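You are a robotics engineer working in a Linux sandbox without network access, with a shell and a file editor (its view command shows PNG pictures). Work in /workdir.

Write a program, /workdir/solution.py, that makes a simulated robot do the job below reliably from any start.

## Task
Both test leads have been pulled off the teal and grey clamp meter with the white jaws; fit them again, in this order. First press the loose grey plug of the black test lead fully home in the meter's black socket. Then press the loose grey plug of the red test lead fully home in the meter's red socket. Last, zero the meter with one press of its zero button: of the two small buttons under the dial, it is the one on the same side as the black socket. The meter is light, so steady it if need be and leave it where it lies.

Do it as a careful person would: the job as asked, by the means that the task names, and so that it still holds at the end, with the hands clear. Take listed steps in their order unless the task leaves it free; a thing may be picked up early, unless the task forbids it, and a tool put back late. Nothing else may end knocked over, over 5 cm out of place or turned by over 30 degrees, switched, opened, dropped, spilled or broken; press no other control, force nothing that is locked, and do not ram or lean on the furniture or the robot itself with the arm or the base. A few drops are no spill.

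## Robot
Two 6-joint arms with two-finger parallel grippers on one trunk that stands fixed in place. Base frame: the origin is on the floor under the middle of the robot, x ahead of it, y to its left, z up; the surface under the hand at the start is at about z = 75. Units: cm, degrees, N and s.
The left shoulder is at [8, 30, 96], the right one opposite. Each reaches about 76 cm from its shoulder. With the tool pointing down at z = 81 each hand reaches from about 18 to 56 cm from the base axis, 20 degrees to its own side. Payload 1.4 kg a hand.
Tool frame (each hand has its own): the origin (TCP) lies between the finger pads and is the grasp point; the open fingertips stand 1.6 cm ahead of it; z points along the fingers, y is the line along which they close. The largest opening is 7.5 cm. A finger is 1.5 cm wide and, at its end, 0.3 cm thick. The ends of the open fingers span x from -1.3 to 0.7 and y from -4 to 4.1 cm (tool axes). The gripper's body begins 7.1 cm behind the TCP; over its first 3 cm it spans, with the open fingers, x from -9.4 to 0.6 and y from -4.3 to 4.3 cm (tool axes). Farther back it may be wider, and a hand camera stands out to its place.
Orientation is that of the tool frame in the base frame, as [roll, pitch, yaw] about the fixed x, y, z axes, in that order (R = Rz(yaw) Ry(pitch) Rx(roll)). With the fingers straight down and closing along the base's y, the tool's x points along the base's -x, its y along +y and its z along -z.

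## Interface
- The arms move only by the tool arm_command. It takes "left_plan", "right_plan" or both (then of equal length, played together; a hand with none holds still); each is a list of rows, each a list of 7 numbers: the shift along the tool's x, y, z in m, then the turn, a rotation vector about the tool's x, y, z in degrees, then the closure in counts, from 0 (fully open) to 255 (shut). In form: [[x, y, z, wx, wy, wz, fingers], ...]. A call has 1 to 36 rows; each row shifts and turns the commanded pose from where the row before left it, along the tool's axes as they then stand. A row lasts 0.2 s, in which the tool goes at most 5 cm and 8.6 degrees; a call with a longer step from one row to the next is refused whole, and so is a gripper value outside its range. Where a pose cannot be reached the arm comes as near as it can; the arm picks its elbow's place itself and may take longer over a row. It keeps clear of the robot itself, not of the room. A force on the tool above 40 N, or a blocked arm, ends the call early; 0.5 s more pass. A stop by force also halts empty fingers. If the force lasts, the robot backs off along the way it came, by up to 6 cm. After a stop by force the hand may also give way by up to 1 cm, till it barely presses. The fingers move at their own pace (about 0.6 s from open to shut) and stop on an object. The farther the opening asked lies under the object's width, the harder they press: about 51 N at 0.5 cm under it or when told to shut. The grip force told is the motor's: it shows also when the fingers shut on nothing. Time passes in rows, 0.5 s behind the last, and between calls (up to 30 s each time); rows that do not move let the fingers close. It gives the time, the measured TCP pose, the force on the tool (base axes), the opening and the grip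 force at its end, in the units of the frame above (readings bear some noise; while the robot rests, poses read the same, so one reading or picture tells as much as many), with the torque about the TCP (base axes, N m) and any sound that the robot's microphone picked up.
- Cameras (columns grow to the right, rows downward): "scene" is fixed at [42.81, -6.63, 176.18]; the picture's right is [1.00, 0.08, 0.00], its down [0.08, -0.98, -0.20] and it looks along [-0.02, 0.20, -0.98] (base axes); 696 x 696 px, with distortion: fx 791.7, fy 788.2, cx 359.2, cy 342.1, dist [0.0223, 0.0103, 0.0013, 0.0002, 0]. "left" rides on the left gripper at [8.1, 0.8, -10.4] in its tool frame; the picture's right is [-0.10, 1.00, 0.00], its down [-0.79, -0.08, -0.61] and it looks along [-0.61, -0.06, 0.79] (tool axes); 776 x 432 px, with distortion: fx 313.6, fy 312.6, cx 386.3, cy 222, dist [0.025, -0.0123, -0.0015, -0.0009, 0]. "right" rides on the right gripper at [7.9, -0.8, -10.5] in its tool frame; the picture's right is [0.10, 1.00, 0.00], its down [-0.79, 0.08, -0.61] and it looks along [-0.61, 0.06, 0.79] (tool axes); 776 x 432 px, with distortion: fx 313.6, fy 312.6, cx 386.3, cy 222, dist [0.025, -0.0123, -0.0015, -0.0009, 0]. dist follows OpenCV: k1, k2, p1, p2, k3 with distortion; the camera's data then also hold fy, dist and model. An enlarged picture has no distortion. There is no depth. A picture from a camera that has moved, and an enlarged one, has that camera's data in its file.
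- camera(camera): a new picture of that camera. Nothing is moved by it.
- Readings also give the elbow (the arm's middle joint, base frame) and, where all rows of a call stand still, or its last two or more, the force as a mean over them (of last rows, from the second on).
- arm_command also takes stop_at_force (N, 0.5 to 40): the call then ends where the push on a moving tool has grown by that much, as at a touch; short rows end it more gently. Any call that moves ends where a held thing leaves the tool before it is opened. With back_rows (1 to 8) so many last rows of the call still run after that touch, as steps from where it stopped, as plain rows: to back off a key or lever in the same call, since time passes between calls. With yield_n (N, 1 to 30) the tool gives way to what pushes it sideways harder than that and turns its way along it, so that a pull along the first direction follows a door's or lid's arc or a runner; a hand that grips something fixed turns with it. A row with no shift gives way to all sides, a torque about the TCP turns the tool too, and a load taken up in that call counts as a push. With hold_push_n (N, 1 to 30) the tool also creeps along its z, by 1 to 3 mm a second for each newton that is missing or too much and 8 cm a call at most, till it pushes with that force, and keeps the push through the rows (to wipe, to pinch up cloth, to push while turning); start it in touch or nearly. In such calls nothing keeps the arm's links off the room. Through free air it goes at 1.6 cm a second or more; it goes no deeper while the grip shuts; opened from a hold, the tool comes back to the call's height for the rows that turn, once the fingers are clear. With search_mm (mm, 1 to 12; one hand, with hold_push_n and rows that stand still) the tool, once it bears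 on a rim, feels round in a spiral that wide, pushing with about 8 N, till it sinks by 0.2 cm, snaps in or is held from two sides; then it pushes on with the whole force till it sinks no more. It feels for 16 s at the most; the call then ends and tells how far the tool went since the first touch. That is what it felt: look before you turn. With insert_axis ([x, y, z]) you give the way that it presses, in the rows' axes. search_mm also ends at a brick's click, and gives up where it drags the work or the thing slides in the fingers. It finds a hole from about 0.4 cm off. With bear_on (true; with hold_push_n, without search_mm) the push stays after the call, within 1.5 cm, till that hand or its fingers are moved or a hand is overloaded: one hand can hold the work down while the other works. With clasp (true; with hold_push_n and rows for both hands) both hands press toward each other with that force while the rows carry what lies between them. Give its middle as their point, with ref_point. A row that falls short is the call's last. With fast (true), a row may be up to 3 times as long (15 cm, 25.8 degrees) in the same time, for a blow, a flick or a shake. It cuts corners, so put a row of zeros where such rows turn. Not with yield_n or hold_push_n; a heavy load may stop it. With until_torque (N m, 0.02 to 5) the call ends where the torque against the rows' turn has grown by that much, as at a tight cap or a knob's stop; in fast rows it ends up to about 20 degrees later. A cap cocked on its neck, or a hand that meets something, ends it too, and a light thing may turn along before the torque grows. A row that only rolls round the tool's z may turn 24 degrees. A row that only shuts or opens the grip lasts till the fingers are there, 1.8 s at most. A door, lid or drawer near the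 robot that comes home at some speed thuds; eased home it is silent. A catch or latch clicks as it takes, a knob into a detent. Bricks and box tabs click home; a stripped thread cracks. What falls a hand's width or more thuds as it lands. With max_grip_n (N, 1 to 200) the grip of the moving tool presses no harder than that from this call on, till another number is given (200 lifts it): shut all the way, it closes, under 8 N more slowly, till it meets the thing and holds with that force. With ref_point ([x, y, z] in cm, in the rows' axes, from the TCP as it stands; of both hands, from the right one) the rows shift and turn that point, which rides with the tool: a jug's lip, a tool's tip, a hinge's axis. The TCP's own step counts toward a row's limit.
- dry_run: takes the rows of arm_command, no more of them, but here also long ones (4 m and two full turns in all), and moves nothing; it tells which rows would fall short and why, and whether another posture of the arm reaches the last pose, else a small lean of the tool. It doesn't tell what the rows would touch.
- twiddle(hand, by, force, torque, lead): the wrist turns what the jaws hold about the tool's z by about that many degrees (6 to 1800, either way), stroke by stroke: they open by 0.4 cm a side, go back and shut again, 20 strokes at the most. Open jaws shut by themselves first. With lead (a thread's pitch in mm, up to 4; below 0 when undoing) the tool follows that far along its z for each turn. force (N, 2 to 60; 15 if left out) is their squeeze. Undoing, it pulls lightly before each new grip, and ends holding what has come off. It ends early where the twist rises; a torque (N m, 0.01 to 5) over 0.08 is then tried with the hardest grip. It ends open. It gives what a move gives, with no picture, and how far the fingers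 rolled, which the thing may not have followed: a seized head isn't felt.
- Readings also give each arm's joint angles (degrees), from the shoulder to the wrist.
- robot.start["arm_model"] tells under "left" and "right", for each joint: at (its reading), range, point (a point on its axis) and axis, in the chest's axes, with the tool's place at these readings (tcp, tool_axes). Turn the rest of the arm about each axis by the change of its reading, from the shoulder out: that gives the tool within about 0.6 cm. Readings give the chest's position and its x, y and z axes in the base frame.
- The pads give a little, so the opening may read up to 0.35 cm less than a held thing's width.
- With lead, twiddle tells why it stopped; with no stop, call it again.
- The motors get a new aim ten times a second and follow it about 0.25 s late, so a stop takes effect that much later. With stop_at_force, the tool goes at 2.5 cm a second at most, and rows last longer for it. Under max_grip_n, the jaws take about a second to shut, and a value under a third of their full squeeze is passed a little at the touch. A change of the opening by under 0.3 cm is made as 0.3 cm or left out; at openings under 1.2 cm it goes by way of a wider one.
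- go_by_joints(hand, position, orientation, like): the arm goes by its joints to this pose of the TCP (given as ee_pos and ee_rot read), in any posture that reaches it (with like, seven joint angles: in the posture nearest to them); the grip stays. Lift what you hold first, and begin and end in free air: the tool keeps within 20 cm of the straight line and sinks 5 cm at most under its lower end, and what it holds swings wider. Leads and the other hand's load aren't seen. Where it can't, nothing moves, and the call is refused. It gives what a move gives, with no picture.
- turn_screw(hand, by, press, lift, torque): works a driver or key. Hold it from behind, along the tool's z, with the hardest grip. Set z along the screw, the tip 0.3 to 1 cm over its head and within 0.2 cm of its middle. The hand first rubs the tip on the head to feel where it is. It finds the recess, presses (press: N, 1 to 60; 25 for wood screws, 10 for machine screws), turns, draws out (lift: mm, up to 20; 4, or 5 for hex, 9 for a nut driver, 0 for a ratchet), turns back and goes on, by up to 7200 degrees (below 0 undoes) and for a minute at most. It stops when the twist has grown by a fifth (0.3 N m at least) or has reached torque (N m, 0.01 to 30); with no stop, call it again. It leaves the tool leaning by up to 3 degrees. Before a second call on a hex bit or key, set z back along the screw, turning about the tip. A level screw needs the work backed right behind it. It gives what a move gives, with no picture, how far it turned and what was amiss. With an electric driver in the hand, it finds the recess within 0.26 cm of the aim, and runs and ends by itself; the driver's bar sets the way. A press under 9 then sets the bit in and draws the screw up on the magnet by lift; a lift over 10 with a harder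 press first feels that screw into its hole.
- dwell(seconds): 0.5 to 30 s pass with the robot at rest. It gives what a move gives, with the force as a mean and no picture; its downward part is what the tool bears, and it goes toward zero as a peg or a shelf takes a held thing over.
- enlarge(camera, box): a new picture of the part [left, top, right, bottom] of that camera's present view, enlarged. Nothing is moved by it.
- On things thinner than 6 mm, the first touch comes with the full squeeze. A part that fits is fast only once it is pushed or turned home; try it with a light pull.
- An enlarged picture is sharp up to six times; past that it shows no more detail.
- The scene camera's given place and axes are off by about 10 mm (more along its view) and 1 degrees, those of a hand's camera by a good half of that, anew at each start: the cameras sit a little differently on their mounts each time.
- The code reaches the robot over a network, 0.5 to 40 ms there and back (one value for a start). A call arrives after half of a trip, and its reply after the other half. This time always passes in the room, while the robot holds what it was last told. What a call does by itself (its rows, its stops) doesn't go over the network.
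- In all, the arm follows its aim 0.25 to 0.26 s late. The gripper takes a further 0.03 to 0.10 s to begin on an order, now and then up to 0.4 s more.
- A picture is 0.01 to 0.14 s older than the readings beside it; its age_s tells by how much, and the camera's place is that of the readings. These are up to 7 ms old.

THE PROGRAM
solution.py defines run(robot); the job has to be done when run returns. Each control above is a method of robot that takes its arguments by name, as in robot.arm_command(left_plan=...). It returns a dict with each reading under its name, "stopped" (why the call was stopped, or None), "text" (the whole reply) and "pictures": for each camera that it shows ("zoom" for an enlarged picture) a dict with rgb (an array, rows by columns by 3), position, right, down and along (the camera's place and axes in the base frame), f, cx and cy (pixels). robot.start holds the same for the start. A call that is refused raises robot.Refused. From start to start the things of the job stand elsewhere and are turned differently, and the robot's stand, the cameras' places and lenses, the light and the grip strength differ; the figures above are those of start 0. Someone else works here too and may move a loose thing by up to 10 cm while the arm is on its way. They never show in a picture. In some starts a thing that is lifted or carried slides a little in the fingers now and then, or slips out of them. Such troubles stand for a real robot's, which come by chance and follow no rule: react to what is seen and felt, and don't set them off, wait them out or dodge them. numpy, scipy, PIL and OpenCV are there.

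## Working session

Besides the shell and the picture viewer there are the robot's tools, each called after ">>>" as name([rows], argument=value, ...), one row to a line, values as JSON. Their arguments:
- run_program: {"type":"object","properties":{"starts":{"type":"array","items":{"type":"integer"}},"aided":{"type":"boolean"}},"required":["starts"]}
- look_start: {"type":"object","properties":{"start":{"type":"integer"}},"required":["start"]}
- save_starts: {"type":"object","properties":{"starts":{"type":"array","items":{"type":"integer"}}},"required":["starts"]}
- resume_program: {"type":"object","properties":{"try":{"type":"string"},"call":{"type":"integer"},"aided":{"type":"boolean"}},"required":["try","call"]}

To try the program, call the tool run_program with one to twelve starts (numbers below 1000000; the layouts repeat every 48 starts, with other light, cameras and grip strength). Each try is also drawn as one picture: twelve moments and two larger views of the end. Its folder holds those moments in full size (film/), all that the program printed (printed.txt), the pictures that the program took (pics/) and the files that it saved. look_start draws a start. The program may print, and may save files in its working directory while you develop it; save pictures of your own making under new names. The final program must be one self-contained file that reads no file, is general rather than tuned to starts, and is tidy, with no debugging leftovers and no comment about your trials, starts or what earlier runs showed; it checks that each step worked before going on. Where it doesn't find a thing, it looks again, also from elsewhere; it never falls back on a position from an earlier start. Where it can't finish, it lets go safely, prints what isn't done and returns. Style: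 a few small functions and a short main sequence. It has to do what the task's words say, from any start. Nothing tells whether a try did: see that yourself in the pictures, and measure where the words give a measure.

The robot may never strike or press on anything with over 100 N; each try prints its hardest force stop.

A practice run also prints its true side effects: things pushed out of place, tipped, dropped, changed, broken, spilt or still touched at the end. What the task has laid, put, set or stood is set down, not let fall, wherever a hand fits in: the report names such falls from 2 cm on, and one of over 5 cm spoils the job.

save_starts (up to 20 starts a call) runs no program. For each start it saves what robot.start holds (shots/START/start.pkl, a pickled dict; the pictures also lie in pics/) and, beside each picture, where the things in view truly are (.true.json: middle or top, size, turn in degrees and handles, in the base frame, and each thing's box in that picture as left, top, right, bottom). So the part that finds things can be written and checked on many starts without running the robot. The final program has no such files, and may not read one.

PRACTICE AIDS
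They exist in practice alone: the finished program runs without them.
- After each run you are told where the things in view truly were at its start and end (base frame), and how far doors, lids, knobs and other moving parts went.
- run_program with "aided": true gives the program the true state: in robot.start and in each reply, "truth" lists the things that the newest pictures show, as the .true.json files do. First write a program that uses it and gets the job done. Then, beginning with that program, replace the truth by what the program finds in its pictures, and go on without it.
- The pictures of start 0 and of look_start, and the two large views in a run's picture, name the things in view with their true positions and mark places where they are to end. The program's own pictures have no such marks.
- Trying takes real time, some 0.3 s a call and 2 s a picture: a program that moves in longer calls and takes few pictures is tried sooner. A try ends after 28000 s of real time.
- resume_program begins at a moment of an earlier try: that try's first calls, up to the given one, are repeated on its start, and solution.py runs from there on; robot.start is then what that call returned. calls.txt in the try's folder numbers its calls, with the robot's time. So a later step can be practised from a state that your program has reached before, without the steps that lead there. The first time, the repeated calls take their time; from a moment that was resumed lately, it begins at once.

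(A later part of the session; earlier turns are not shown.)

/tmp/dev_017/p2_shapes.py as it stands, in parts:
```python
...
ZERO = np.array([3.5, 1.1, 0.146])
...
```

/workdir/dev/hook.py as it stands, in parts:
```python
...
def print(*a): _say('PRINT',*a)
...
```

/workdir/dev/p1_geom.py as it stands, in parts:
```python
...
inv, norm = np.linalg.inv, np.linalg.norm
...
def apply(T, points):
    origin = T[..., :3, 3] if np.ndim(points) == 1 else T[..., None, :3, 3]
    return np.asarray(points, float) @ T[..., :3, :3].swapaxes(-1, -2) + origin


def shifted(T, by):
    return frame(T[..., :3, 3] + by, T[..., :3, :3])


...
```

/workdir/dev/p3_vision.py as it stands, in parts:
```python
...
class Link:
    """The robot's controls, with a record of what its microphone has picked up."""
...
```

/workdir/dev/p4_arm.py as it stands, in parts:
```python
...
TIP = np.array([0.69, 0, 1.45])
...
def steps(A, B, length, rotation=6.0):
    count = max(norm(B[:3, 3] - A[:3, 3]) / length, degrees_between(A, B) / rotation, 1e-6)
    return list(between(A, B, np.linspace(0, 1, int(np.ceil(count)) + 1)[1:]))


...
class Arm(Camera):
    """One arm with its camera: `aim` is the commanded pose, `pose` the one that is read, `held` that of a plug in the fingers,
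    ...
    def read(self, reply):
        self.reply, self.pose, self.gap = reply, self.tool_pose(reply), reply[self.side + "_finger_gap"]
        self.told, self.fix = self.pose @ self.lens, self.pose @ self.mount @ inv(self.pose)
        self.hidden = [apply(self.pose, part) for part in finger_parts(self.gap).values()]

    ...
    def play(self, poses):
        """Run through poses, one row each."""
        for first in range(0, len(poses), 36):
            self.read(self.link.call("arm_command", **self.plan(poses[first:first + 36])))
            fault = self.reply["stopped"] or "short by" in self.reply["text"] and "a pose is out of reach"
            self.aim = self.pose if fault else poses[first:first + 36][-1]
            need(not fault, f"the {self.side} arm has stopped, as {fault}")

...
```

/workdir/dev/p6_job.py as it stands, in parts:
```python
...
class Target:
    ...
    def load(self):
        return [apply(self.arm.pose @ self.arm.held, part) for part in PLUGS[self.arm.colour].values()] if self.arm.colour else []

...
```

```bash
cd /workdir; cat dev/show.py; cat dev/p3_vision.py
```

```text
exec(open('/workdir/dev/dbg.py').read())
def getview(l):
    p=dict(l['pic']); p['rgb']=cv2.imdecode(p['rgb'],1)
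    v=View(p,l['cast'],l['fix']); v.hidden=list(l['hidden']); v.riders=l.get('riders',[]); v.raw=p['rgb']
    return v
def logof(run): return pickle.load(open(glob.glob(f'/workdir/runs/{run}/log.pkl')[0],'rb'))
def views(run): return {l['n']:l for l in logof(run) if l['tag']=='view'}
def picture(l,marks=True):
    v=getview(l); im=np.ascontiguousarray(v.raw[...,::-1])
    if marks:
        for kind,pose,*_ in l['fits']:
            draw(v,pose,meter_model if kind=='meter' else finger_model(l['gap']) if kind=='finger' else plug_model(kind,True),im)
        for h in v.hidden: cv2.polylines(im,[np.round(h).astype(np.int32)],True,(255,200,0),1)
    return im
if __name__=='__main__' and len(sys.argv)>1:
    raw='-r' in sys.argv; args=[a for a in sys.argv[1:] if a!='-r']; ims=[]; labs=[]
    for a in args:
        if not a.isdigit(): run=a; V=views(a); continue
        n=min(V,key=lambda k:abs(k-int(a))); ims.append(picture(V[n],not raw)); labs.append(f'{run} {n}')
    c=2 if len(ims)<=4 else 3
    sheet(ims,c,776 if c==2 else 600,'a',labs)

# ---------------------------------------------------------------- pictures

def wood_pixels(log):
    warm, green = log[..., 0] - log[..., 2], log[..., 1] - (log[..., 0] + log[..., 2]) / 2
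    return (warm > 0.12) & (warm < 0.75) & (abs(green) < 0.12) & (log[..., 1] > 4.3), warm, green


def colour_cast(picture):
    """Gains that give the bench's wood the same hue in every camera."""
    wood, warm, green = wood_pixels(np.log(picture["rgb"] + 8.0))
    warm, green = np.median(warm[wood]) - 0.29, np.median(green[wood]) - 0.02
    return np.exp([-warm / 2, -green, warm / 2])


class View:
    """An enlarged picture, colour-balanced, with its pinhole camera, the outlines of what hides things, and parts that ride on them."""

    def __init__(self, picture, cast, fix):
        self.axes = np.array([picture["right"], picture["down"], picture["along"]]) @ fix[:3, :3].T
        self.position = apply(fix, picture["position"])
        self.f, self.centre = picture["f"], np.array([picture["cx"], picture["cy"]])
        rgb = cv2.GaussianBlur(((picture["rgb"] + 8.0) * cast).astype(np.float32), (0, 0), 0.8)
        wood = wood_pixels(np.log(rgb[::3, ::3]))[0]
        self.rgb = rgb / (np.median(rgb[::3, ::3, 1][wood]) if wood.mean() > 0.05 else 170)
        self.size = np.array(rgb.shape[1::-1])
        self.hidden, self.riders = [], []

    def project(self, points):
        p = (points - self.position) @ self.axes.T
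        return self.f * p[..., :2] / np.maximum(p[..., 2:], 0.5) + self.centre

    def scale(self, point):
        """Pixels per cm at a point."""
        return self.f / max((point - self.position) @ self.axes[2], 0.5)

    def on_level(self, pixel, height):
        ray = np.append((pixel - self.centre) / self.f, 1) @ self.axes
        return self.position + ray * (height - self.position[2]) / min(ray[2], -0.05)

    def sample(self, pixels):
        pixels = pixels.astype(np.float32)
        return cv2.remap(self.rgb, pixels[..., 0], pixels[..., 1], cv2.INTER_LINEAR, borderMode=cv2.BORDER_REPLICATE)

    def hull(self, pose, part):
        """Outline of a convex part: its vertex numbers and their pixels."""
        pixels = self.project(apply(pose, part))
        order = cv2.convexHull(pixels.astype(np.float32), returnPoints=False)[:, 0]
        return order, pixels[order]

    def planes(self):
        planes = colours(self.rgb)
        for plane, polygon in product(planes.values(), self.hidden):
            cv2.fillConvexPoly(plane, np.round(polygon).astype(np.int32), 0)
        return planes


def colours(rgb):
    """How much each pixel looks grey, red, dark, teal and wooden, from 0 to 1."""
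    r, g, b = np.moveaxis(np.log(rgb), -1, 0)
    warm, green = r - b, g - (r + b) / 2
    plain = ramp(warm, 0.12, 0.0) * ramp(warm, -0.75, -0.55) * ramp(abs(green), 0.16, 0.10)
    return {"grey": plain * ramp(g, -1.25, -0.9),
            "red": ramp(r - g, 0.25, 0.45),
            "black": ramp(np.maximum(r, g), -0.55, -0.95) * ramp(g - r, 0.55, 0.35),
            "teal": ramp(g - r, 0.3, 0.55) * ramp(b - g, 0.4, 0.25),
            "wood": ramp(warm, 0.05, 0.17) * ramp(r - g, 0.4, 0.28) * ramp(g, -0.9, -0.6)}


def outside(polygon, pixels):
    """Signed distance of pixels from a convex polygon, positive outside."""
    edges = np.roll(polygon, -1, 0) - polygon
    normals = edges[:, ::-1] * [1, -1] / (norm(edges, axis=1)[:, None] + 1e-9)
    return (pixels @ normals.T - (polygon * normals).sum(1)).max(1)


def outline(view, pose, parts, name, step, covers=()):
    """Samples along the visible outline of one part: model points and outward normals in the picture."""
    order, polygon = view.hull(pose, parts[name])
    edges = np.roll(polygon, -1, 0) - polygon
    lengths = norm(edges, axis=1)
    ends = np.cumsum(lengths)
    scale = view.scale(apply(pose, parts[name].mean(0)))
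    along = np.arange(step * scale / 2, ends[-1], step * scale)[:2000]
    k = np.searchsorted(ends, along)
    share = (1 - (ends[k] - along) / lengths[k])[:, None]
    points = parts[name][order[k]] * (1 - share) + parts[name][np.roll(order, -1)[k]] * share
    pixels = view.project(apply(pose, points))
    seen = ((pixels > 4) & (pixels < view.size - 5)).all(1)
    for cover in covers:
        seen &= outside(view.hull(pose, parts[cover])[1], pixels) > 0.02 * scale
    for cover in view.hidden + [view.hull(pose, part)[1] for part in view.riders]:
        seen &= outside(cover, pixels) > 0.06 * scale
    return points[seen], (edges[k][:, ::-1] * [1, -1] / lengths[k, None])[seen]


def find_edges(view, pixels, normals, reach, rate):
    """Along each normal, the offset of the best edge within reach, and how good it is."""
    offsets = np.arange(-np.ceil(reach) - 4, np.ceil(reach) + 5)
    strip = view.sample(pixels[:, None] + offsets[:, None] * normals[:, None])
    inner, outer = strip[:, :-6], strip[:, 6:]
    slope = norm(strip[:, 4:-2] - strip[:, 2:-4], axis=-1)
    peak = np.zeros(slope.shape, bool)
    peak[:, 1:-1] = (slope[:, 1:-1] >= slope[:, :-2]) & (slope[:, 1:-1] > slope[:, 2:])
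    worth = peak * rate(inner, outer) * slope / (slope + 0.12)
    k = (worth * np.exp(-0.5 * (offsets[3:-3] / reach) ** 2)).argmax(1).clip(1, slope.shape[1] - 2)
    rows = np.arange(len(k))
    before, at, after = slope[rows, k - 1], slope[rows, k], slope[rows, k + 1]
    return offsets[3:-3][k] + np.clip((after - before) / (4 * at - 2 * before - 2 * after + 1e-6), -0.5, 0.5), worth[rows, k]


def match(view, pose, model, reach):
    """Model outline points, their normals, the edges found for them and the weights of these."""
    found = []
    for points, normals, rate in model(view, pose):
        if len(points):
            pixels = view.project(apply(pose, points))
            offsets, worth = find_edges(view, pixels, normals, reach, rate)
            found.append((points, normals, pixels + offsets[:, None] * normals, ramp(worth, 0.05, 0.3)))
    return [np.concatenate(column) for column in zip(*found)] if found else None


def fit(view, pose, model, reaches, slack=(3, 3, 3, 30, 30, 30), prior=None):
    """Pull a model onto the picture's edges; gives the pose, the share of its outline found, and the count."""
    prior = pose if prior is None else prior
    scale = view.scale(pose[:3, 3])
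    for reach in reaches:
        reach = max(reach * scale, 2.5)
        found = match(view, pose, model, reach)
        if found is None or found[3].sum() < 8:
            return pose, 0.0, 0
        points, normals, edges, weights = found

        def moved(step):
            return pose @ frame(step[:3], turn(step[3:]))

        def misses(T):
            return ((view.project(apply(T, points)) - edges) * normals).sum(1)

        def residuals(step):
            T = moved(step)
            drift = inv(prior) @ T
            miss = misses(T) / max(reach / 5, 0.6)
            return np.concatenate([np.sqrt(weights * np.log1p(miss ** 2)) * np.sign(miss),
                                   np.append(drift[:3, 3], turn_of(drift[:3, :3])) / slack])

        pose = moved(least_squares(residuals, np.zeros(6), method="lm", x_scale=[1, 1, 1, 20, 20, 20], max_nfev=60).x)
    good = weights * (abs(misses(pose)) < max(1.2, 0.02 * scale))
    return pose, good.mean(), good.sum()


def contrast(channels, sign):
    """Rates edges that get brighter (sign 1) or darker (sign -1) toward the outside."""
    def rate(inner, outer):
        return ramp(sign * np.log(outer[..., channels].mean(-1) / inner[..., channels].mean(-1)), 0.05, 0.3)
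    return rate


def plug_model(colour, shaded=False):
    parts = PLUGS[colour]

    def body_edge(inner, outer):
        within, beyond = colours(inner), colours(outer)
        return np.maximum(within["grey"] * (1 - 0.5 * beyond["grey"]), shaded * within["black"] * (1 - beyond["black"]) * contrast([0, 1, 2], 1)(inner, outer))

    def cap_edge(inner, outer):
        return contrast([1], 1)(inner, outer) * (1 - 0.7 * colours(inner)["grey"] * colours(outer)["grey"] * ramp(inner[..., 1], 0.5, 0.8))

    def model(view, pose):
        for name in BODY:
            yield *outline(view, pose, parts, name, 0.07, [n for n in parts if n != name]), body_edge
        if angle(pose[:3, 2], view.position - apply(pose, parts["cap"].mean(0))) < 82:
            yield *outline(view, pose, parts, "cap", 0.06), cap_edge
    return model


def meter_model(view, pose):
    def on_panel(inner, outer):
        return contrast([1, 2], 1)(inner, outer) * colours(outer)["grey"]

    def panel_edge(inner, outer):
        return colours(inner)["grey"] * contrast([0], -1)(inner, outer) * ramp(np.log(outer[..., 1] / outer[..., 0]), 0.1, 0.3)

    for name in ("black", "red", "zero", "hold"):
        yield *outline(view, pose, METER, name, 0.08, ["dial"]), on_panel
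    yield *outline(view, pose, METER, "dial", 0.3), on_panel
    yield *outline(view, pose, METER, "bezel", 0.3, ["dial"]), on_panel
    yield *outline(view, pose, METER, "screen", 0.3, ["dial"]), contrast([1], -1)
    points, normals = outline(view, pose, METER, "panel", 0.15, ["dial", "zero", "hold"])
    keep = (points[:, 0] < 9.5) & ((points[:, 0] > -0.9) | (abs(points[:, 1]) < 1.8))
    yield points[keep], normals[keep], panel_edge


def finger_model(gap):
    parts = finger_parts(gap)

    def edge(inner, outer):
        return np.maximum(contrast([0], 1)(inner, outer), contrast([2], 1)(inner, outer)) * ramp(inner.max(-1), 0.75, 0.55)

    def model(view, pose):
        for name in parts:
            points, normals = outline(view, pose, parts, name, 0.06, [n for n in parts if n != name])
            keep = points[:, 2] > -1.6
            yield points[keep], normals[keep], edge
    return model


def stencils(polygons, size):
    """A function that draws the mask of some of these convex outlines."""
    def mask(*names, grow=0):
        drawn = np.zeros(size, np.uint8)
        for name in names:
            cv2.fillConvexPoly(drawn, cv2.convexHull(np.round(polygons[name] * 16).astype(np.int32)), 1, shift=4)
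        return cv2.dilate(drawn, np.ones((3, 3), np.uint8), iterations=round(grow)).astype(np.float32)
    return mask


def spread(mask, least=1):
    return mask / max(mask.sum(), least)


def peaks(area, pattern, apart):
    """Slide a pattern over an area; gives the score and the place of the two best matches."""
    scores = cv2.matchTemplate(area.astype(np.float32), np.dstack(list(pattern.values())).astype(np.float32), cv2.TM_CCORR)
    for _ in range(2):
        _, score, _, spot = cv2.minMaxLoc(scores)
        yield score, np.array(spot)
        cv2.circle(scores, spot, int(apart), -1, -1)


def plug_search(colour):
    def search(view, place, turns, radius):
        """For each attitude, the best scores and poses within radius of place, by the colours of the plug and around it."""
        density = 8 if radius < 8 else 5.6
        k, reach, half = density / view.scale(place), int(radius * density), int(5.5 * density)
        corner, planes = np.round((view.project(place) + 0.5) * k - 0.5) - reach, view.planes()
        area = cv2.resize(np.dstack([planes[name] for name in ("grey", "wood", colour)]), None, fx=k, fy=k, interpolation=cv2.INTER_AREA)
        area = cv2.warpAffine(area, np.column_stack([np.eye(2), half - corner]), (2 * (reach + half) + 1,) * 2)
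        for R in turns:
            mask = stencils({name: (view.project(place + part @ R.T) - view.project(place)) * k + half for name, part in PLUGS[colour].items()}, (2 * half + 1,) * 2)
            cap = mask("cap") * (angle(R[:, 2], view.position - place) < 82)
            body, lead = spread(mask(*BODY) * (1 - cap)), mask("lead") * (1 - mask(*BODY))
            around = spread(mask(*BODY, grow=0.4 * density) * (1 - mask(*PLUGS[colour])))
            pattern = {"grey": 0.7 * body - 0.5 * around, "wood": 0.5 * around - 0.4 * body,
                       colour: 0.3 * spread(cap, density ** 2 / 5) + 0.3 * spread(lead, density ** 2 / 8) - 0.5 * body}
            for score, spot in peaks(area, pattern, 3 * density):
                yield score, frame(view.on_level((corner + spot + 0.5) / k - 0.5, place[2]), R)
    return search


def detail(image):
    return cv2.GaussianBlur(image, (0, 0), 0.8) - cv2.GaussianBlur(image, (0, 0), 2.5)


def meter_search(view, place, turns, radius):
    """For each attitude and height, the best scores and poses within radius of place, by the picture as it falls on the face's plane."""
    density, corner, size = 5, np.array([-2.4, -3.2]), (33, 82)
    mask = stencils({name: (part[:, :2] - corner) * density for name, part in dict(METER, case=block((-2.2, 12), (-3, 3), (0,))).items()}, size)
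    dark = mask("black", "zero", "hold", "dial")
    face, marks = spread(mask("panel") * (1 - dark) * (1 - mask("red", "bezel"))), detail(1.5 * mask("screen") - mask("bezel") - dark)
    pattern = {"grey": 0.4 * face - 0.2 * spread(dark), "teal": 0.4 * spread(mask("case") * (1 - mask("panel"))) - 0.4 * face,
               "red": 0.3 * spread(mask("red")) - 0.3 * face, "black": 0.15 * spread(mask("black")) + 0.15 * spread(mask("dial")) - 0.3 * face,
               "light": 0.7 * marks / abs(marks).sum()}
    planes = dict(view.planes(), light=np.log(view.rgb.max(-1)))
    planes = [cv2.blur(planes[name], (int(view.scale(place) / 8 + 1),) * 2) for name in pattern]
    reach, distance = int(radius * density), norm(view.position - place)
    lattice = np.dstack(np.meshgrid(np.arange(-reach, size[1] + reach), np.arange(-reach, size[0] + reach), 0)) / density + [*corner, 0]
    for R, level in product(turns, range(-int(60 / distance), int(60 / distance) + 1)):
        pose = frame(place + level * distance / 20 * Z, R)
        pixels = view.project(apply(pose, lattice)).astype(np.float32)
        *area, light = (cv2.remap(plane, pixels, None, cv2.INTER_LINEAR) for plane in planes)
        for score, spot in peaks(np.dstack([*area, np.clip(detail(light) / 0.1, -1, 1)]), pattern, 3 * density):
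            yield score, pose @ frame(np.append(spot - reach, 0) / density)


def likeliest(found):
    return [pose for _, pose in sorted(found, key=lambda pair: -pair[0])]


def attitudes(yaws, rolls=(0,), pitches=(0,)):
    yaw, roll, pitch = grid(yaws, rolls, pitches)
    return spin(yaw, Z) @ spin(pitch, Y) @ spin(roll, X)


class Thing(NamedTuple):
    """How a thing is recognised: a coarse colour pattern finds it, an outline model gives its pose."""
    name: str
    search: Callable
    attitudes: list
    model: Callable
    corners: np.ndarray
    height: float


RESTING, HANGING = attitudes(range(0, 360, 15), range(-80, 81, 20)), attitudes(range(0, 360, 15), range(-60, 61, 30), (30, 55, 80))
THE_METER = Thing("meter", meter_search, [attitudes(range(0, 360, 5))], meter_model, block((-1.5, 7), (-2.5, 2.5), (0,)), TABLE + 3.1)
THE_PLUG = {colour: Thing(colour, plug_search(colour), [RESTING, HANGING], plug_model(colour),
                          np.vstack([parts["barrel"][::4], parts["tail"][::4]]), TABLE) for colour, parts in PLUGS.items()}
LEAD_STEP = 0.7


def best_fit(view, model, guesses, reaches=(0.5, 0.4, 0.3, 0.2, 0.1, 0.05, 0.03), **options):
    return max((fit(view, guess, model, reaches, **options) for guess in guesses), key=lambda result: result[1] * result[2])


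def wears_colour(view, colour, plug):
    """Whether the cap and the lead of a plug have this colour."""
    parts = PLUGS[colour]
    spots = np.vstack([0.5 * (parts[name] + parts[name].mean(0))[::8] for name in ("cap", "lead")])
    return (colours(view.sample(view.project(apply(plug, spots))[None]))["red"].mean() > 0.3) == (colour == "red")


def trace_lead(view, colour, plug):
    """Follow a lead from its plug for as long as it shows; gives its points and how clearly each one shows."""
    r, g, _ = np.moveaxis(np.log(view.rgb), -1, 0)
    plane = (r - g if colour == "red" else -np.maximum(r, g) - colours(view.rgb)["teal"]).astype(np.float32)
    neck, end = view.project(apply(plug, block((0, PLUG_SIZES[colour][3]), (0,), (PLUG_SIZES[colour][1],))))
    paths, headings, scores = np.array([[[*end, 1]]]), np.radians([bearing(end - neck)]), np.zeros(1)
    best, bends, scale = (0, paths[0]), np.radians(np.arange(-24, 25, 6)), view.scale(plug[:3, 3])
    for _ in range(60):
        parents, bend = np.repeat(np.arange(len(scores)), len(bends)), np.tile(bends, len(scores))
        headings = headings[parents] + bend
        ahead = np.column_stack([np.cos(headings), np.sin(headings)]) * scale
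        tips = paths[parents, -1, :2] + LEAD_STEP * ahead
        across = (tips[:, None] + np.array([[-0.45], [0], [0.45]]) * (ahead[:, None, ::-1] * [1, -1])).astype(np.float32)
        left, middle, right = cv2.remap(plane, across[..., 0], across[..., 1], cv2.INTER_LINEAR, borderMode=cv2.BORDER_REPLICATE).T
        marks = np.column_stack([tips, ramp(middle - np.maximum(left, right), 0.05, 0.45)])
        scores = scores[parents] + marks[:, 2] - 0.35 - 2 * bend ** 2
        order = np.argsort(-scores)
        cells = np.round(np.column_stack([tips / scale / 0.15, headings / 0.2]))[order]
        keep = order[np.sort(np.unique(cells, axis=0, return_index=True)[1])[:150]]
        paths, headings, scores = np.concatenate([paths[parents[keep]], marks[keep, None]], 1), headings[keep], scores[keep]
        best = max(best, (scores[0], paths[0]), key=lambda pair: pair[0])
    return np.array([view.on_level(mark[:2], TABLE + 1.2) for mark in best[1]]), best[1][:, 2]


def bare_spots(view):
    """Places on the bench with nothing thicker than a lead around them."""
    places = block(np.arange(24, 56, 2), np.arange(-30, 31, 2), (TABLE,))
    scale = view.scale(places.mean(0))
    wood = cv2.blur(colours(view.rgb)["wood"], (int(1.5 * scale),) * 2) > 0.45
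    room = cv2.distanceTransform(wood.astype(np.uint8), cv2.DIST_L2, 5) / scale
    columns, rows = np.clip(view.project(places), 0, view.size - 1).astype(int).T
    return places[room[rows, columns] >= min(5.5, room[rows, columns].max() - 1)]


class Link:
    """The robot's controls, with a record of what its microphone has picked up."""

    def __init__(self, robot):
        self.robot, self.start, self.sounds = robot, robot.start, ""

    def call(self, control, **arguments):
        try:
            reply = getattr(self.robot, control)(**arguments)
        except self.robot.Refused as refusal:
            raise Trouble(f"the robot refused: {refusal}")
        self.sounds += " " + str(reply.get("heard") or "")
        return reply


class Camera:
    """A camera that takes enlarged pictures of given places and finds things in them."""

    def __init__(self, link, name):
        picture = link.start["pictures"][name]
        self.link, self.name, self.cast = link, name, colour_cast(picture)
        self.size, self.f, self.centre = np.array(picture["rgb"].shape[1::-1]), picture["f"], np.array([picture["cx"], picture["cy"]])
        self.told = frame(picture["position"], np.array([picture["right"], picture["down"], picture["along"]]).T)
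        self.fix, self.hidden = np.eye(4), []

    def look(self, points, margin, covers=(), riders=()):
        local = apply(inv(self.fix @ self.told), points)
        depth = np.maximum(local[:, 2:], 3)
        pixels, margin = self.f * local[:, :2] / depth + self.centre, margin * self.f / np.median(depth)
        low, high = pixels.min(0) - margin, pixels.max(0) + margin
        half = self.size / 2 * np.clip(((high - low) / self.size).max(), 1 / 6, 1)
        middle = np.clip((low + high) / 2, half, self.size - half)
        reply = self.link.call("enlarge", camera=self.name, box=[int(round(v)) for v in (*(middle - half), *(middle + half))])
        view = View(reply["pictures"]["zoom"], self.cast, self.fix)
        view.hidden, view.riders = [view.hull(np.eye(4), part)[1] for part in (*self.hidden, *covers)], riders
        return view

    def recognise(self, thing, guess, radius, covers=(), riders=(), turns=()):
        """The thing's pose if it lies within radius of the guess, turned about as guessed or as in turns; else None."""
        view = self.look(apply(guess, thing.corners), radius, covers, riders)
        nods, yaws = grid((-7, 0, 7), range(-12, 13, 4))
        found = likeliest(thing.search(view, guess[:3, 3], [*spin(nods, view.axes[0]) @ guess[:3, :3] @ spin(yaws, Z), *turns], radius))[:5]
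        pose, share, count = best_fit(view, thing.model, [guess, frame(found[0][:3, 3], guess[:3, :3])] + found)
        sound = share > 0.5 if thing is THE_METER else share > 0.6 and wears_colour(view, thing.name, pose)
        return pose if sound and count > 40 else None

    def follow(self, thing, guess, covers=(), riders=()):
        """The pose of a thing that is known to within a few millimetres, or None."""
        pose, share, count = best_fit(self.look(apply(guess, thing.corners), 0.8, covers, riders), thing.model, [guess])
        return pose if share > 0.7 and count > 40 else self.recognise(thing, guess, 4, covers, riders)

    def hunt(self, thing, xs, ys, radius, covers=(), riders=()):
        """Go over a grid of cells, then look closely at the likeliest places; gives the thing's pose or None."""
        views = [(self.look(cell + block((-radius, radius), (-radius, radius), (0,)), 3, covers), cell) for cell in block(xs, ys, (thing.height,))]
        for turns in thing.attitudes:
            tried = []
            for guess in likeliest(pair for view, cell in views for pair in thing.search(view, cell, turns[::2], radius + 0.5)):
                if len(tried) < 6 and all(norm(guess[:3, 3] - place) > 3 for place in tried):
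                    tried.append(guess[:3, 3])
                    pose = self.recognise(thing, guess, 2.5, covers, riders, () if thing is THE_METER else turns)
                    if pose is not None:
                        return pose
        return None
```

```bash
cd /workdir; python3 dev/show.py 018_start9 -r 216 018_start11 263 018_start15 196 018_start0 $(grep -B3 'HEARD click' runs/018_start0/log.txt | head -1 | awk '{print $1}'); tail -25 runs/018_start0/log.txt | cut -c1-160; tail -12 runs/018_start15/calls.txt | cut -c1-200
```

```text
119 171.6  fit scene meter [53.38  1.54 78.37] z[0.04 0.03 1.  ] h-4 0.80 383 moved [-0.7   3.38 -1.76] 8
119 171.6 SURVEY [53.41  1.56 78.1 ] z[0.04 0.03 1.  ] h-4 ['black', 'red'] False
119 171.6 BEGIN zero_meter
120 178.4   move r 19 [58.08 -0.19 86.23] h56 t38 r1 lag [ 0.1   0.03 -0.4 ] F [-9.3 -4.4  0.1] gap 0.0 lee13
121 178.4  fit right meter [54.89 -0.88 78.18] z[-0.03  0.06  1.  ] h1 0.78 256 moved [ 0.35 -0.   -0.1 ] 7
121 178.4  settle [ 0.01  0.4  -2.81] 6.8
122 183.4   move r 8 [58.12  0.51 83.74] h62 t38 r-3 lag [-0.   -0.25 -0.73] F [ 0.  -0.1  0.4] gap 0.0 lee16
123 183.4  fit right meter [54.85 -0.83 78.32] z[-0.03  0.05  1.  ] h1 0.68 213 moved [-0.04  0.05  0.14] 1
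124 183.4  fit right meter [54.86 -0.82 78.3 ] z[-0.03  0.05  1.  ] h1 0.77 278 moved [-0.03  0.06  0.12] 1
124 183.4  nudge [-0.06 -0.37 -2.8 ]
125 190.0   move r 7 [58.03  0.24 81.18] h61 t38 r-4 lag [-0.06 -0.36 -0.99] F [-1.1 -0.8  1. ] gap 0.0 lee19
126 190.0  fit right meter [54.76 -0.77 78.25] z[-0.03  0.05  1.  ] h1 0.67 183 moved [-0.1   0.05 -0.05] 0
127 190.0  fit right meter [54.77 -0.77 78.25] z[-0.03  0.05  1.  ] h1 0.75 243 moved [-0.09  0.06 -0.05] 0
127 190.0  nudge [-0.04 -0.1  -1.49]
128 195.0 HEARD click, click
128 195.0   move r 7 [58.11  0.28 80.09] h61 t38 r-4 lag [-0.19 -0.5  -1.41] F [ 0.1 -0.5  3. ] gap 0.0 lee20
129 196.5 HEARD click
129 196.5   move r 5 [58.5   0.56 82.09] h61 t39 r-5 lag [0.28 0.07 1.07] F [ 7.3  2.9 -1.7] gap 0.0 lee20
129 196.5 PRESS True
129 196.5 DONE zero_meter
130 198.0   move r 5 [58.43  0.86 86.67] h61 t39 r-5 lag [0.2  0.08 1.48] F [-0.7  0.1 -1.5] gap 0.0 lee16
131 202.3   move r 19 [ 25.57 -45.02  93.83] h-34 t15 r0 lag [-0.57  0.02  0.17] F [ 3.7 -2.3  1. ] gap 0.0 lee15
132 202.3  fit scene meter [53.38  1.54 78.37] z[0.04 0.03 1.  ] h-4 0.81 394 moved [-1.51  2.42  0.18] 7
132 202.3 SURVEY [53.41  1.56 78.1 ] z[0.04 0.03 1.  ] h-4 ['black', 'red'] True
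132 202.3 END
191 319.8 s arm_command
192 319.9 s enlarge
193 320.2 s enlarge
194 325.0 s arm_command
195 325.0 s enlarge
196 325.4 s enlarge
197 329.8 s arm_command
198 331.2 s arm_command
199 332.7 s arm_command
200 334.2 s arm_command
201 338.4 s arm_command
202 338.4 s enlarge
```

View /workdir/viz/a.png

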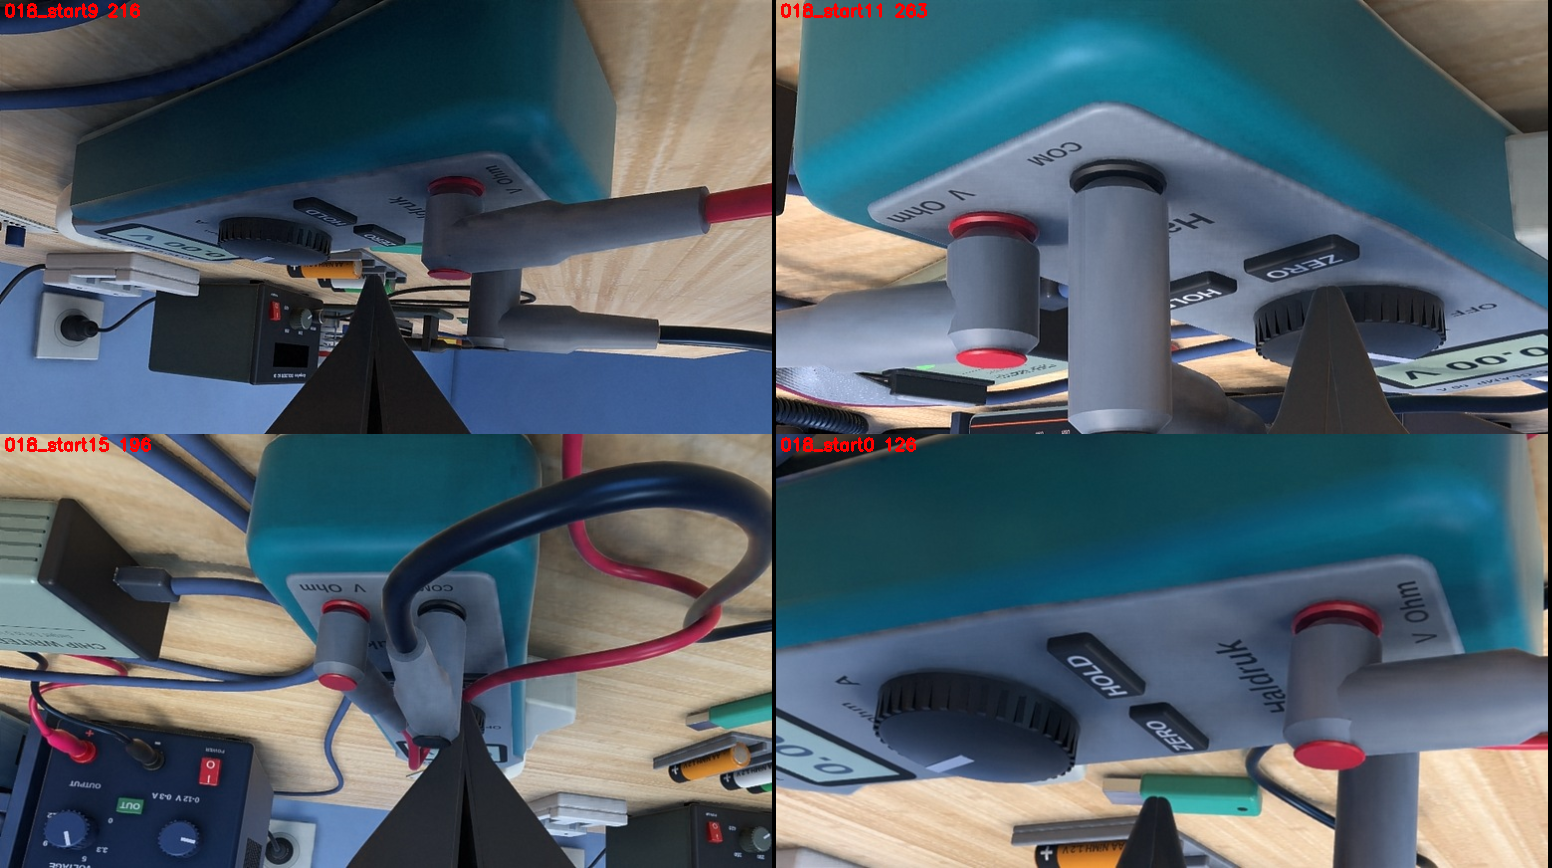

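```bash
cd /workdir; for d in runs/01[4-8]_*; do if grep -q 'HEARD click' $d/log.txt; then echo "== $d"; n=$(grep 'HEARD click' $d/log.txt | head -1 | awk '{print $1}'); awk -v n=$n '$1>=n-1 && $1<=n+2' $d/log.txt | grep -v -E 'fit|DONE' | cut -c1-130; fi; done
```

```text
== runs/017_start12
138 187.1   move l 4 [49.19  2.81 79.83] h-61 t15 r-3 lag [-0.14  0.24 -0.87] F [-0.4 -1.4  1.5] gap 0.0 lee18
139 188.1 HEARD click
139 188.1   move l 2 [49.17  2.78 79.73] h-61 t15 r-3 lag [-0.53  0.42 -1.08] F [-2.4  1.7  1.9] gap 0.0 lee18
140 189.0   move l 2 [49.21  2.74 79.82] h-61 t15 r-3 lag [-0.02  0.07  0.01] F [ 0.8 -0.7  0.6] gap 0.0 lee17
140 189.0 PRESS True
141 190.7   move l 6 [49.16  2.89 83.76] h-61 t14 r-3 lag [ 0.34 -0.06  1.06] F [ 7.8 -4.7 -1.4] gap 0.0 lee11
== runs/017_start13
140 199.8  nudge [-0.05 -0.11 -1.19]
141 201.9 HEARD click
141 201.9   move l 6 [48.92 12.23 80.27] h-120 t17 r3 lag [-0.32  0.06 -0.92] F [ 1.5 -0.6  5. ] gap 0.0 lee14
142 202.7   move l 1 [48.93 12.3  80.38] h-120 t17 r3 lag [-0.01 -0.07 -0.11] F [-3.   0.4 -0.9] gap 0.0 lee14
142 202.7 PRESS True
143 204.4   move l 6 [48.53 12.53 84.26] h-120 t17 r2 lag [ 0.26 -0.06  1.  ] F [ 2.5 -1.2 -2.7] gap 0.0 lee14
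== runs/017_start2
138 220.8  settle [-0.4  -0.35 -1.16] 0.6
139 223.0 HEARD click
139 223.0   move r 7 [49.05  1.54 80.69] h40 t24 r2 lag [-0.04 -0.21 -0.3 ] F [1.7 0.  1. ] gap 0.0 lee25
141 223.0  settle [0.22 0.03 0.73] 0.8
== runs/017_start3
289 576.0  nudge [ 0.   -0.07 -1.47]
290 580.0 HEARD click
290 580.0   move r 6 [57.44 -2.7  80.97] h32 t30 r0 lag [0.19 0.56 0.66] F [4.1 2.9 1.1] gap 0.0 lee17
291 580.7   move r 1 [57.53 -2.9  80.94] h32 t30 r0 lag [-0.09  0.2   0.03] F [6.2 3.7 3. ] gap 0.0 lee18
291 580.7 PRESS True
292 582.2 HEARD click
292 582.2   move r 5 [56.86 -3.33 83.89] h32 t28 r-0 lag [0.51 0.51 2.08] F [-6.2 -2.4 -1.9] gap 0.0 lee13
== runs/017_start6
133 182.7  nudge [-0.06 -0.07 -1.06]
134 187.0 HEARD click
134 187.0   move r 5 [50.96  3.11 80.36] h67 t30 r-0 lag [-0.29 -0.19 -1.17] F [ 1.1 -0.2  2.9] gap 0.0 lee22
135 187.9   move r 2 [51.03  3.07 80.45] h67 t30 r-0 lag [-0.07  0.04 -0.09] F [-3.  -0.5 -0.1] gap 0.0 lee22
135 187.9 PRESS True
136 189.6   move r 6 [50.8   2.95 84.29] h67 t29 r1 lag [0.18 0.19 1.07] F [ 2.7  1.4 -2.1] gap 0.0 lee18
== runs/017_start7
149 228.0  nudge [ 0.02 -0.2  -0.97]
150 229.8 HEARD click
150 229.8   move l 5 [52.12 -0.98 80.59] h6 t23 r-9 lag [-0.21  0.02 -0.99] F [-5.   3.5  2.4] gap 0.0 lee21
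151 230.8   move l 2 [52.15 -1.   80.65] h6 t23 r-9 lag [-0.03  0.02 -0.06] F [-1.2 -0.6  0.4] gap 0.0 lee20
151 230.8 PRESS True
152 232.3   move l 5 [51.92 -0.25 84.37] h6 t22 r-8 lag [ 0.29 -0.06  1.17] F [-0.7  0.1 -1.6] gap 0.0 lee17
== runs/017_start8
139 190.0  nudge [ 0.06 -0.01 -0.95]
140 194.0 HEARD click
140 194.0   move r 5 [51.49 -6.93 79.32] h50 t25 r-2 lag [-0.12 -0.09 -1.08] F [-0.7 -0.7  2.9] gap 0.0 lee33
141 194.9   move r 2 [51.49 -6.91 79.34] h50 t25 r-2 lag [ 0.   -0.02 -0.02] F [2.7 0.7 0.5] gap 0.0 lee33
141 194.9 PRESS True
142 196.4   move r 5 [51.29 -6.7  83.35] h50 t24 r-2 lag [0.32 0.19 0.95] F [-0.4 -0.6 -2.3] gap 0.0 lee30
== runs/018_start0
127 190.0  nudge [-0.04 -0.1  -1.49]
128 195.0 HEARD click, click
128 195.0   move r 7 [58.11  0.28 80.09] h61 t38 r-4 lag [-0.19 -0.5  -1.41] F [ 0.1 -0.5  3. ] gap 0.0 lee20
129 196.5 HEARD click
129 196.5   move r 5 [58.5   0.56 82.09] h61 t39 r-5 lag [0.28 0.07 1.07] F [ 7.3  2.9 -1.7] gap 0.0 lee20
129 196.5 PRESS True
130 198.0   move r 5 [58.43  0.86 86.67] h61 t39 r-5 lag [0.2  0.08 1.48] F [-0.7  0.1 -1.5] gap 0.0 lee16
== runs/018_start1
115 178.5   move l 4 [50.53  9.39 79.9 ] h-102 t15 r-1 lag [-0.22  0.   -0.76] F [-0.1 -1.2  2.7] gap 0.0 lee21
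116 179.4 HEARD click
116 179.4   move l 2 [50.51  9.41 79.85] h-102 t15 r-1 lag [-0.52  0.22 -1.03] F [-2.3  0.6  2.3] gap 0.0 lee21
117 180.8   move l 4 [50.87  9.3  81.36] h-102 t16 r1 lag [ 0.37 -0.23  1.03] F [-5.7  1.9 -1.7] gap 0.0 lee21
117 180.8 PRESS True
118 182.5   move l 6 [51.23  9.09 86.41] h-102 t16 r1 lag [ 0.16 -0.12  0.97] F [-0.7  0.5 -1.4] gap 0.0 lee12
== runs/018_start10
346 668.1   move l 5 [60.8   3.08 79.55] h3 t44 r2 lag [ 0.66 -0.47  1.19] F [-1.4 -0.2  1.6] gap 0.0 lee21
347 670.5 HEARD click
347 670.5   move l 9 [60.85  2.95 79.28] h3 t45 r1 lag [-1.68  0.79 -2.09] F [ 1.6 -1.3  5.6] gap 0.0 lee22
348 672.4   move l 7 [60.6   3.24 79.68] h4 t44 r2 lag [ 0.87 -0.56  2.97] F [ 1.7 -1.5 -2.9] gap 0.0 lee21
348 672.4 PRESS True
349 673.9   move l 5 [60.74  3.21 84.01] h4 t43 r2 lag [ 0.87 -0.61  3.64] F [-2.7  1.3 -2.1] gap 0.0 lee17
== runs/018_start11
263 398.4  nudge [ 0.19 -0.17 -0.77]
264 400.1 HEARD click, click
264 400.1   move l 4 [59.89 -6.7  81.57] h-28 t48 r-6 lag [ 0.62 -0.1  -0.08] F [ 3.2 -1.3  2.2] gap 0.0 lee19
265 401.4   move l 4 [59.41 -6.6  82.25] h-28 t47 r-6 lag [ 1.04 -0.47  2.65] F [ 9.6 -5.7 -2.7] gap 0.0 lee19
265 401.4 PRESS True
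266 402.9   move l 5 [59.38 -6.15 87.18] h-28 t47 r-6 lag [ 0.7  -0.23  2.66] F [-3.   2.1 -3.8] gap 0.0 lee18
== runs/018_start14
115 178.0  nudge [ 0.   -0.06 -1.08]
116 179.9 HEARD click
116 179.9   move l 5 [39.36 -6.6  79.99] h-22 t15 r3 lag [-0.01  0.1  -1.26] F [-2.3  1.6  2.4] gap 0.0 lee24
117 181.3   move l 4 [39.72 -6.93 81.61] h-22 t17 r2 lag [ 0.15 -0.25  0.89] F [ 7.9 -9.5 -1.6] gap 0.0 lee23
117 181.3 PRESS True
118 183.0   move l 6 [39.68 -7.13 86.52] h-22 t17 r2 lag [ 0.11 -0.28  0.97] F [ 1.4 -3.2 -2.1] gap 0.0 lee18
== runs/018_start15
197 329.8   move r 4 [64.6  -8.36 79.89] h13 t39 r-2 lag [ 0.51  0.27 -0.73] F [-2.  -1.   2.6] gap 0.0 lee16
197 329.8  nudge [-0.06 -0.13 -0.59]
198 331.2 HEARD click, click, click
198 331.2   move r 4 [64.77 -8.29 79.9 ] h13 t40 r-2 lag [ 0.29  0.08 -1.34] F [7.6 2.9 5. ] gap 0.0 lee16
199 332.7   move r 5 [64.78 -8.37 81.1 ] h13 t40 r-2 lag [0.69 0.36 2.  ] F [ 2.1  0.5 -2. ] gap 0.0 lee16
199 332.7 PRESS True
200 334.2   move r 5 [65.07 -8.17 86.52] h13 t40 r-2 lag [0.49 0.33 1.57] F [ 9.3  3.1 -1.1] gap 0.0 lee10
== runs/018_start16
232 459.6   move l 5 [50.32  7.51 80.13] h41 t14 r-2 lag [-0.16  0.1  -0.76] F [0.5 0.7 2.5] gap 0.0 lee22
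233 460.7 HEARD click
233 460.7   move l 3 [50.36  7.52 80.05] h42 t14 r-2 lag [-0.66  0.35 -1.05] F [ 1.  -0.1  2.5] gap 0.0 lee23
234 462.1   move l 4 [50.58  7.37 81.58] h41 t15 r-3 lag [ 0.43 -0.2   1.07] F [-1.1  0.5 -2.3] gap 0.0 lee22
234 462.1 PRESS True
235 463.6   move l 5 [50.73  7.43 86.52] h41 t15 r-3 lag [ 0.23 -0.05  1.12] F [ 0.3 -1.1 -1.4] gap 0.0 lee18
== runs/018_start4
123 176.0   move r 5 [51.    2.39 79.99] h72 t28 r1 lag [-0.2   0.02 -0.95] F [-0.6  0.5  2.4] gap 0.0 lee19
124 177.4 HEARD click
124 177.4   move r 4 [50.98  2.37 79.94] h72 t28 r1 lag [-0.9  -0.78 -1.53] F [3.9 1.7 3.1] gap 0.0 lee19
125 178.9   move r 5 [51.43  2.45 81.7 ] h72 t29 r0 lag [0.21 0.36 1.11] F [-0.5 -0.1 -1.9] gap 0.0 lee19
125 178.9 PRESS True
126 180.5   move r 5 [52.02  2.84 87.03] h72 t30 r-1 lag [-0.16  0.12  0.77] F [ 7.1  4.7 -0.7] gap 0.0 lee12
== runs/018_start9
216 282.8  nudge [-0.07 -0.   -1.44]
217 287.7 HEARD click
217 287.7   move r 6 [64.72 -6.09 79.51] h64 t50 r2 lag [ 0.25  0.3  -0.82] F [-2.  -0.9  3.2] gap 0.0 lee10
218 289.2 HEARD click
218 289.2   move r 5 [64.61 -6.16 80.96] h64 t50 r2 lag [0.86 0.27 1.76] F [11.   1.6 -2. ] gap 0.0 lee10
218 289.2 PRESS True
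219 291.0   move r 6 [64.61 -6.35 84.89] h63 t49 r3 lag [1.07 0.43 2.83] F [ 2.2 -0.1 -1.2] gap 0.0 lee2grep: runs/014_start0/log.txt: No such file or directory
grep: runs/016_start0/log.txt: No such file or directory
```

```bash
cd /workdir; ls shots/9 shots/9/pics; python3 -c "
import json
d=json.load(open('shots/9/pics/000_scene.true.json'))
t=d if isinstance(d,list) else d.get('things',d)
for x in t:
    s=json.dumps(x)
    if 'meter' in s or 'zero' in s or 'plug' in s: print(s[:700])
"; ls runs/018_start9/film; cat dev/lim.sh dev/build.sh
```

```text
shots/9:
pics
start.pkl

shots/9/pics:
000_left.json
000_left.png
000_left.true.json
000_right.json
000_right.png
000_right.true.json
000_scene.json
000_scene.png
000_scene.true.json
{"name": "black meter plug", "centre": [49.1, -2.0, 76.3], "size": [3.6, 2.2, 2.9], "yaw": 113.0, "tilt": 9, "foot_top_z": [74.5, 78.0], "box": [375, 413, 391, 442]}
{"name": "clamp meter", "centre": [71.3, -4.8, 76.5], "size": [6.0, 24.1, 3.1], "yaw": -77.0, "tilt": 0, "foot_top_z": [75.0, 78.1], "box": [438, 469, 618, 531]}
{"name": "red meter plug", "centre": [37.8, -8.7, 75.7], "size": [4.3, 2.8, 1.6], "yaw": -126.0, "tilt": 7, "foot_top_z": [74.7, 76.7], "box": [274, 437, 309, 447]}
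{"name": "meter zero button", "centre": [64.8, -5.2, 78.1], "handles": [[64.8, -5.2, 78.3]], "moves": "slides", "axis": [0.0, 0.0, -1.0], "now": -0.0, "shut_open": [0.0, 0.1], "box": [481, 481, 488, 493]}
00_0s.png
01_18s.png
02_42s.png
03_62s.png
04_81s.png
05_100s.png
06_125s.png
07_153s.png
08_184s.png
09_218s.png
10_260s.png
11_295s.png
# build with a sim-time limit
cd /workdir; sh dev/build.sh >/dev/null; sed -i "s/globals().get('_LIMIT',[0-9]*)/$1/" solution.py; grep -c "_LIMIT=$1" solution.py
cd /workdir; cat dev/p[1-6]_*.py > /tmp/final.py; if [ "$1" = final ]; then cp /tmp/final.py solution.py; else cat /tmp/final.py dev/hook.py $1 > solution.py; fi; python3 -c "exec(open('solution.py').read())" && wc -l solution.py
```

```bash
cd /workdir; cat > dev/xp.py <<'EOF'
# build an experiment: python3 dev/xp.py RUN CALL bodyfile
import sys,pickle,numpy as np
run,call,body=sys.argv[1],int(sys.argv[2]),sys.argv[3]
L=pickle.load(open(f'/workdir/runs/{run}/log.pkl','rb'))
mv=[l for l in L if l['tag']=='move' and l['n']<=call][-1]
fits=[f for l in L if l['tag']=='view' and l['n']<=call for f in l['fits'] if f[0]=='meter']
vw=[l for l in L if l['tag']=='view' and l['n']<=call and l['cam']==mv['side']][-1]
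src=''.join(open(f'/workdir/dev/{n}').read() for n in ('p1_geom.py','p2_shapes.py','p3_vision.py','p4_arm.py'))
src+=f'''
SIDE={mv['side']!r}; AIM=np.array({mv['aim'].tolist()}); METER_POSE=np.array({fits[-1][1].tolist()}); MOUNT=np.array({(np.linalg.inv(vw['pose'])@vw['fix']@vw['pose']).tolist()}); CAST=np.array({vw['cast'].tolist()})
np.set_printoptions(precision=2,suppress=True,linewidth=200)
def make(robot,opening=0):
    arm=Arm.__new__(Arm); arm.link=Link(robot); arm.side=arm.name=SIDE; arm.opening=opening; arm.mount=MOUNT; arm.aim=AIM; arm.lens=np.eye(4); arm.senses=np.ones(6)
    arm.read(robot.dwell(seconds=0.5)); return arm
def travel_of(robot):
    r=robot.enlarge(camera='scene',box=[300,350,696,696])
    return [(t['name'][6:10],t.get('now')) for t in r.get('truth',[]) if 'now' in t and 'meter' in t['name']]
def tell(arm,tag,extra=''):
    print(tag,'tip',apply(inv(METER_POSE),apply(arm.pose,TIP))-ZERO,'lag',arm.aim[:3,3]-arm.pose[:3,3],'F',np.array(arm.reply[SIDE+'_force']),arm.reply.get('heard'),extra)
'''+open(body).read()
open('/workdir/solution.py','w').write(src)
EOF
cat > /tmp/b1.py <<'EOF'
def run(robot):
    arm=make(robot); tell(arm,'start')
    for k in range(12):
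        arm.play(steps(arm.aim,shifted(arm.aim,-0.3*Z),0.15)); tell(arm,f'down{k}',travel_of(robot) if k>2 else '')
    for k in range(10):
        arm.play(steps(arm.aim,shifted(arm.aim,0.6*Z),0.3)); tell(arm,f'up{k}',travel_of(robot) if k<7 else '')
EOF
python3 dev/xp.py 018_start9 216 /tmp/b1.py; python3 -c "exec(open('solution.py').read())"
```

```text
(no output)
```

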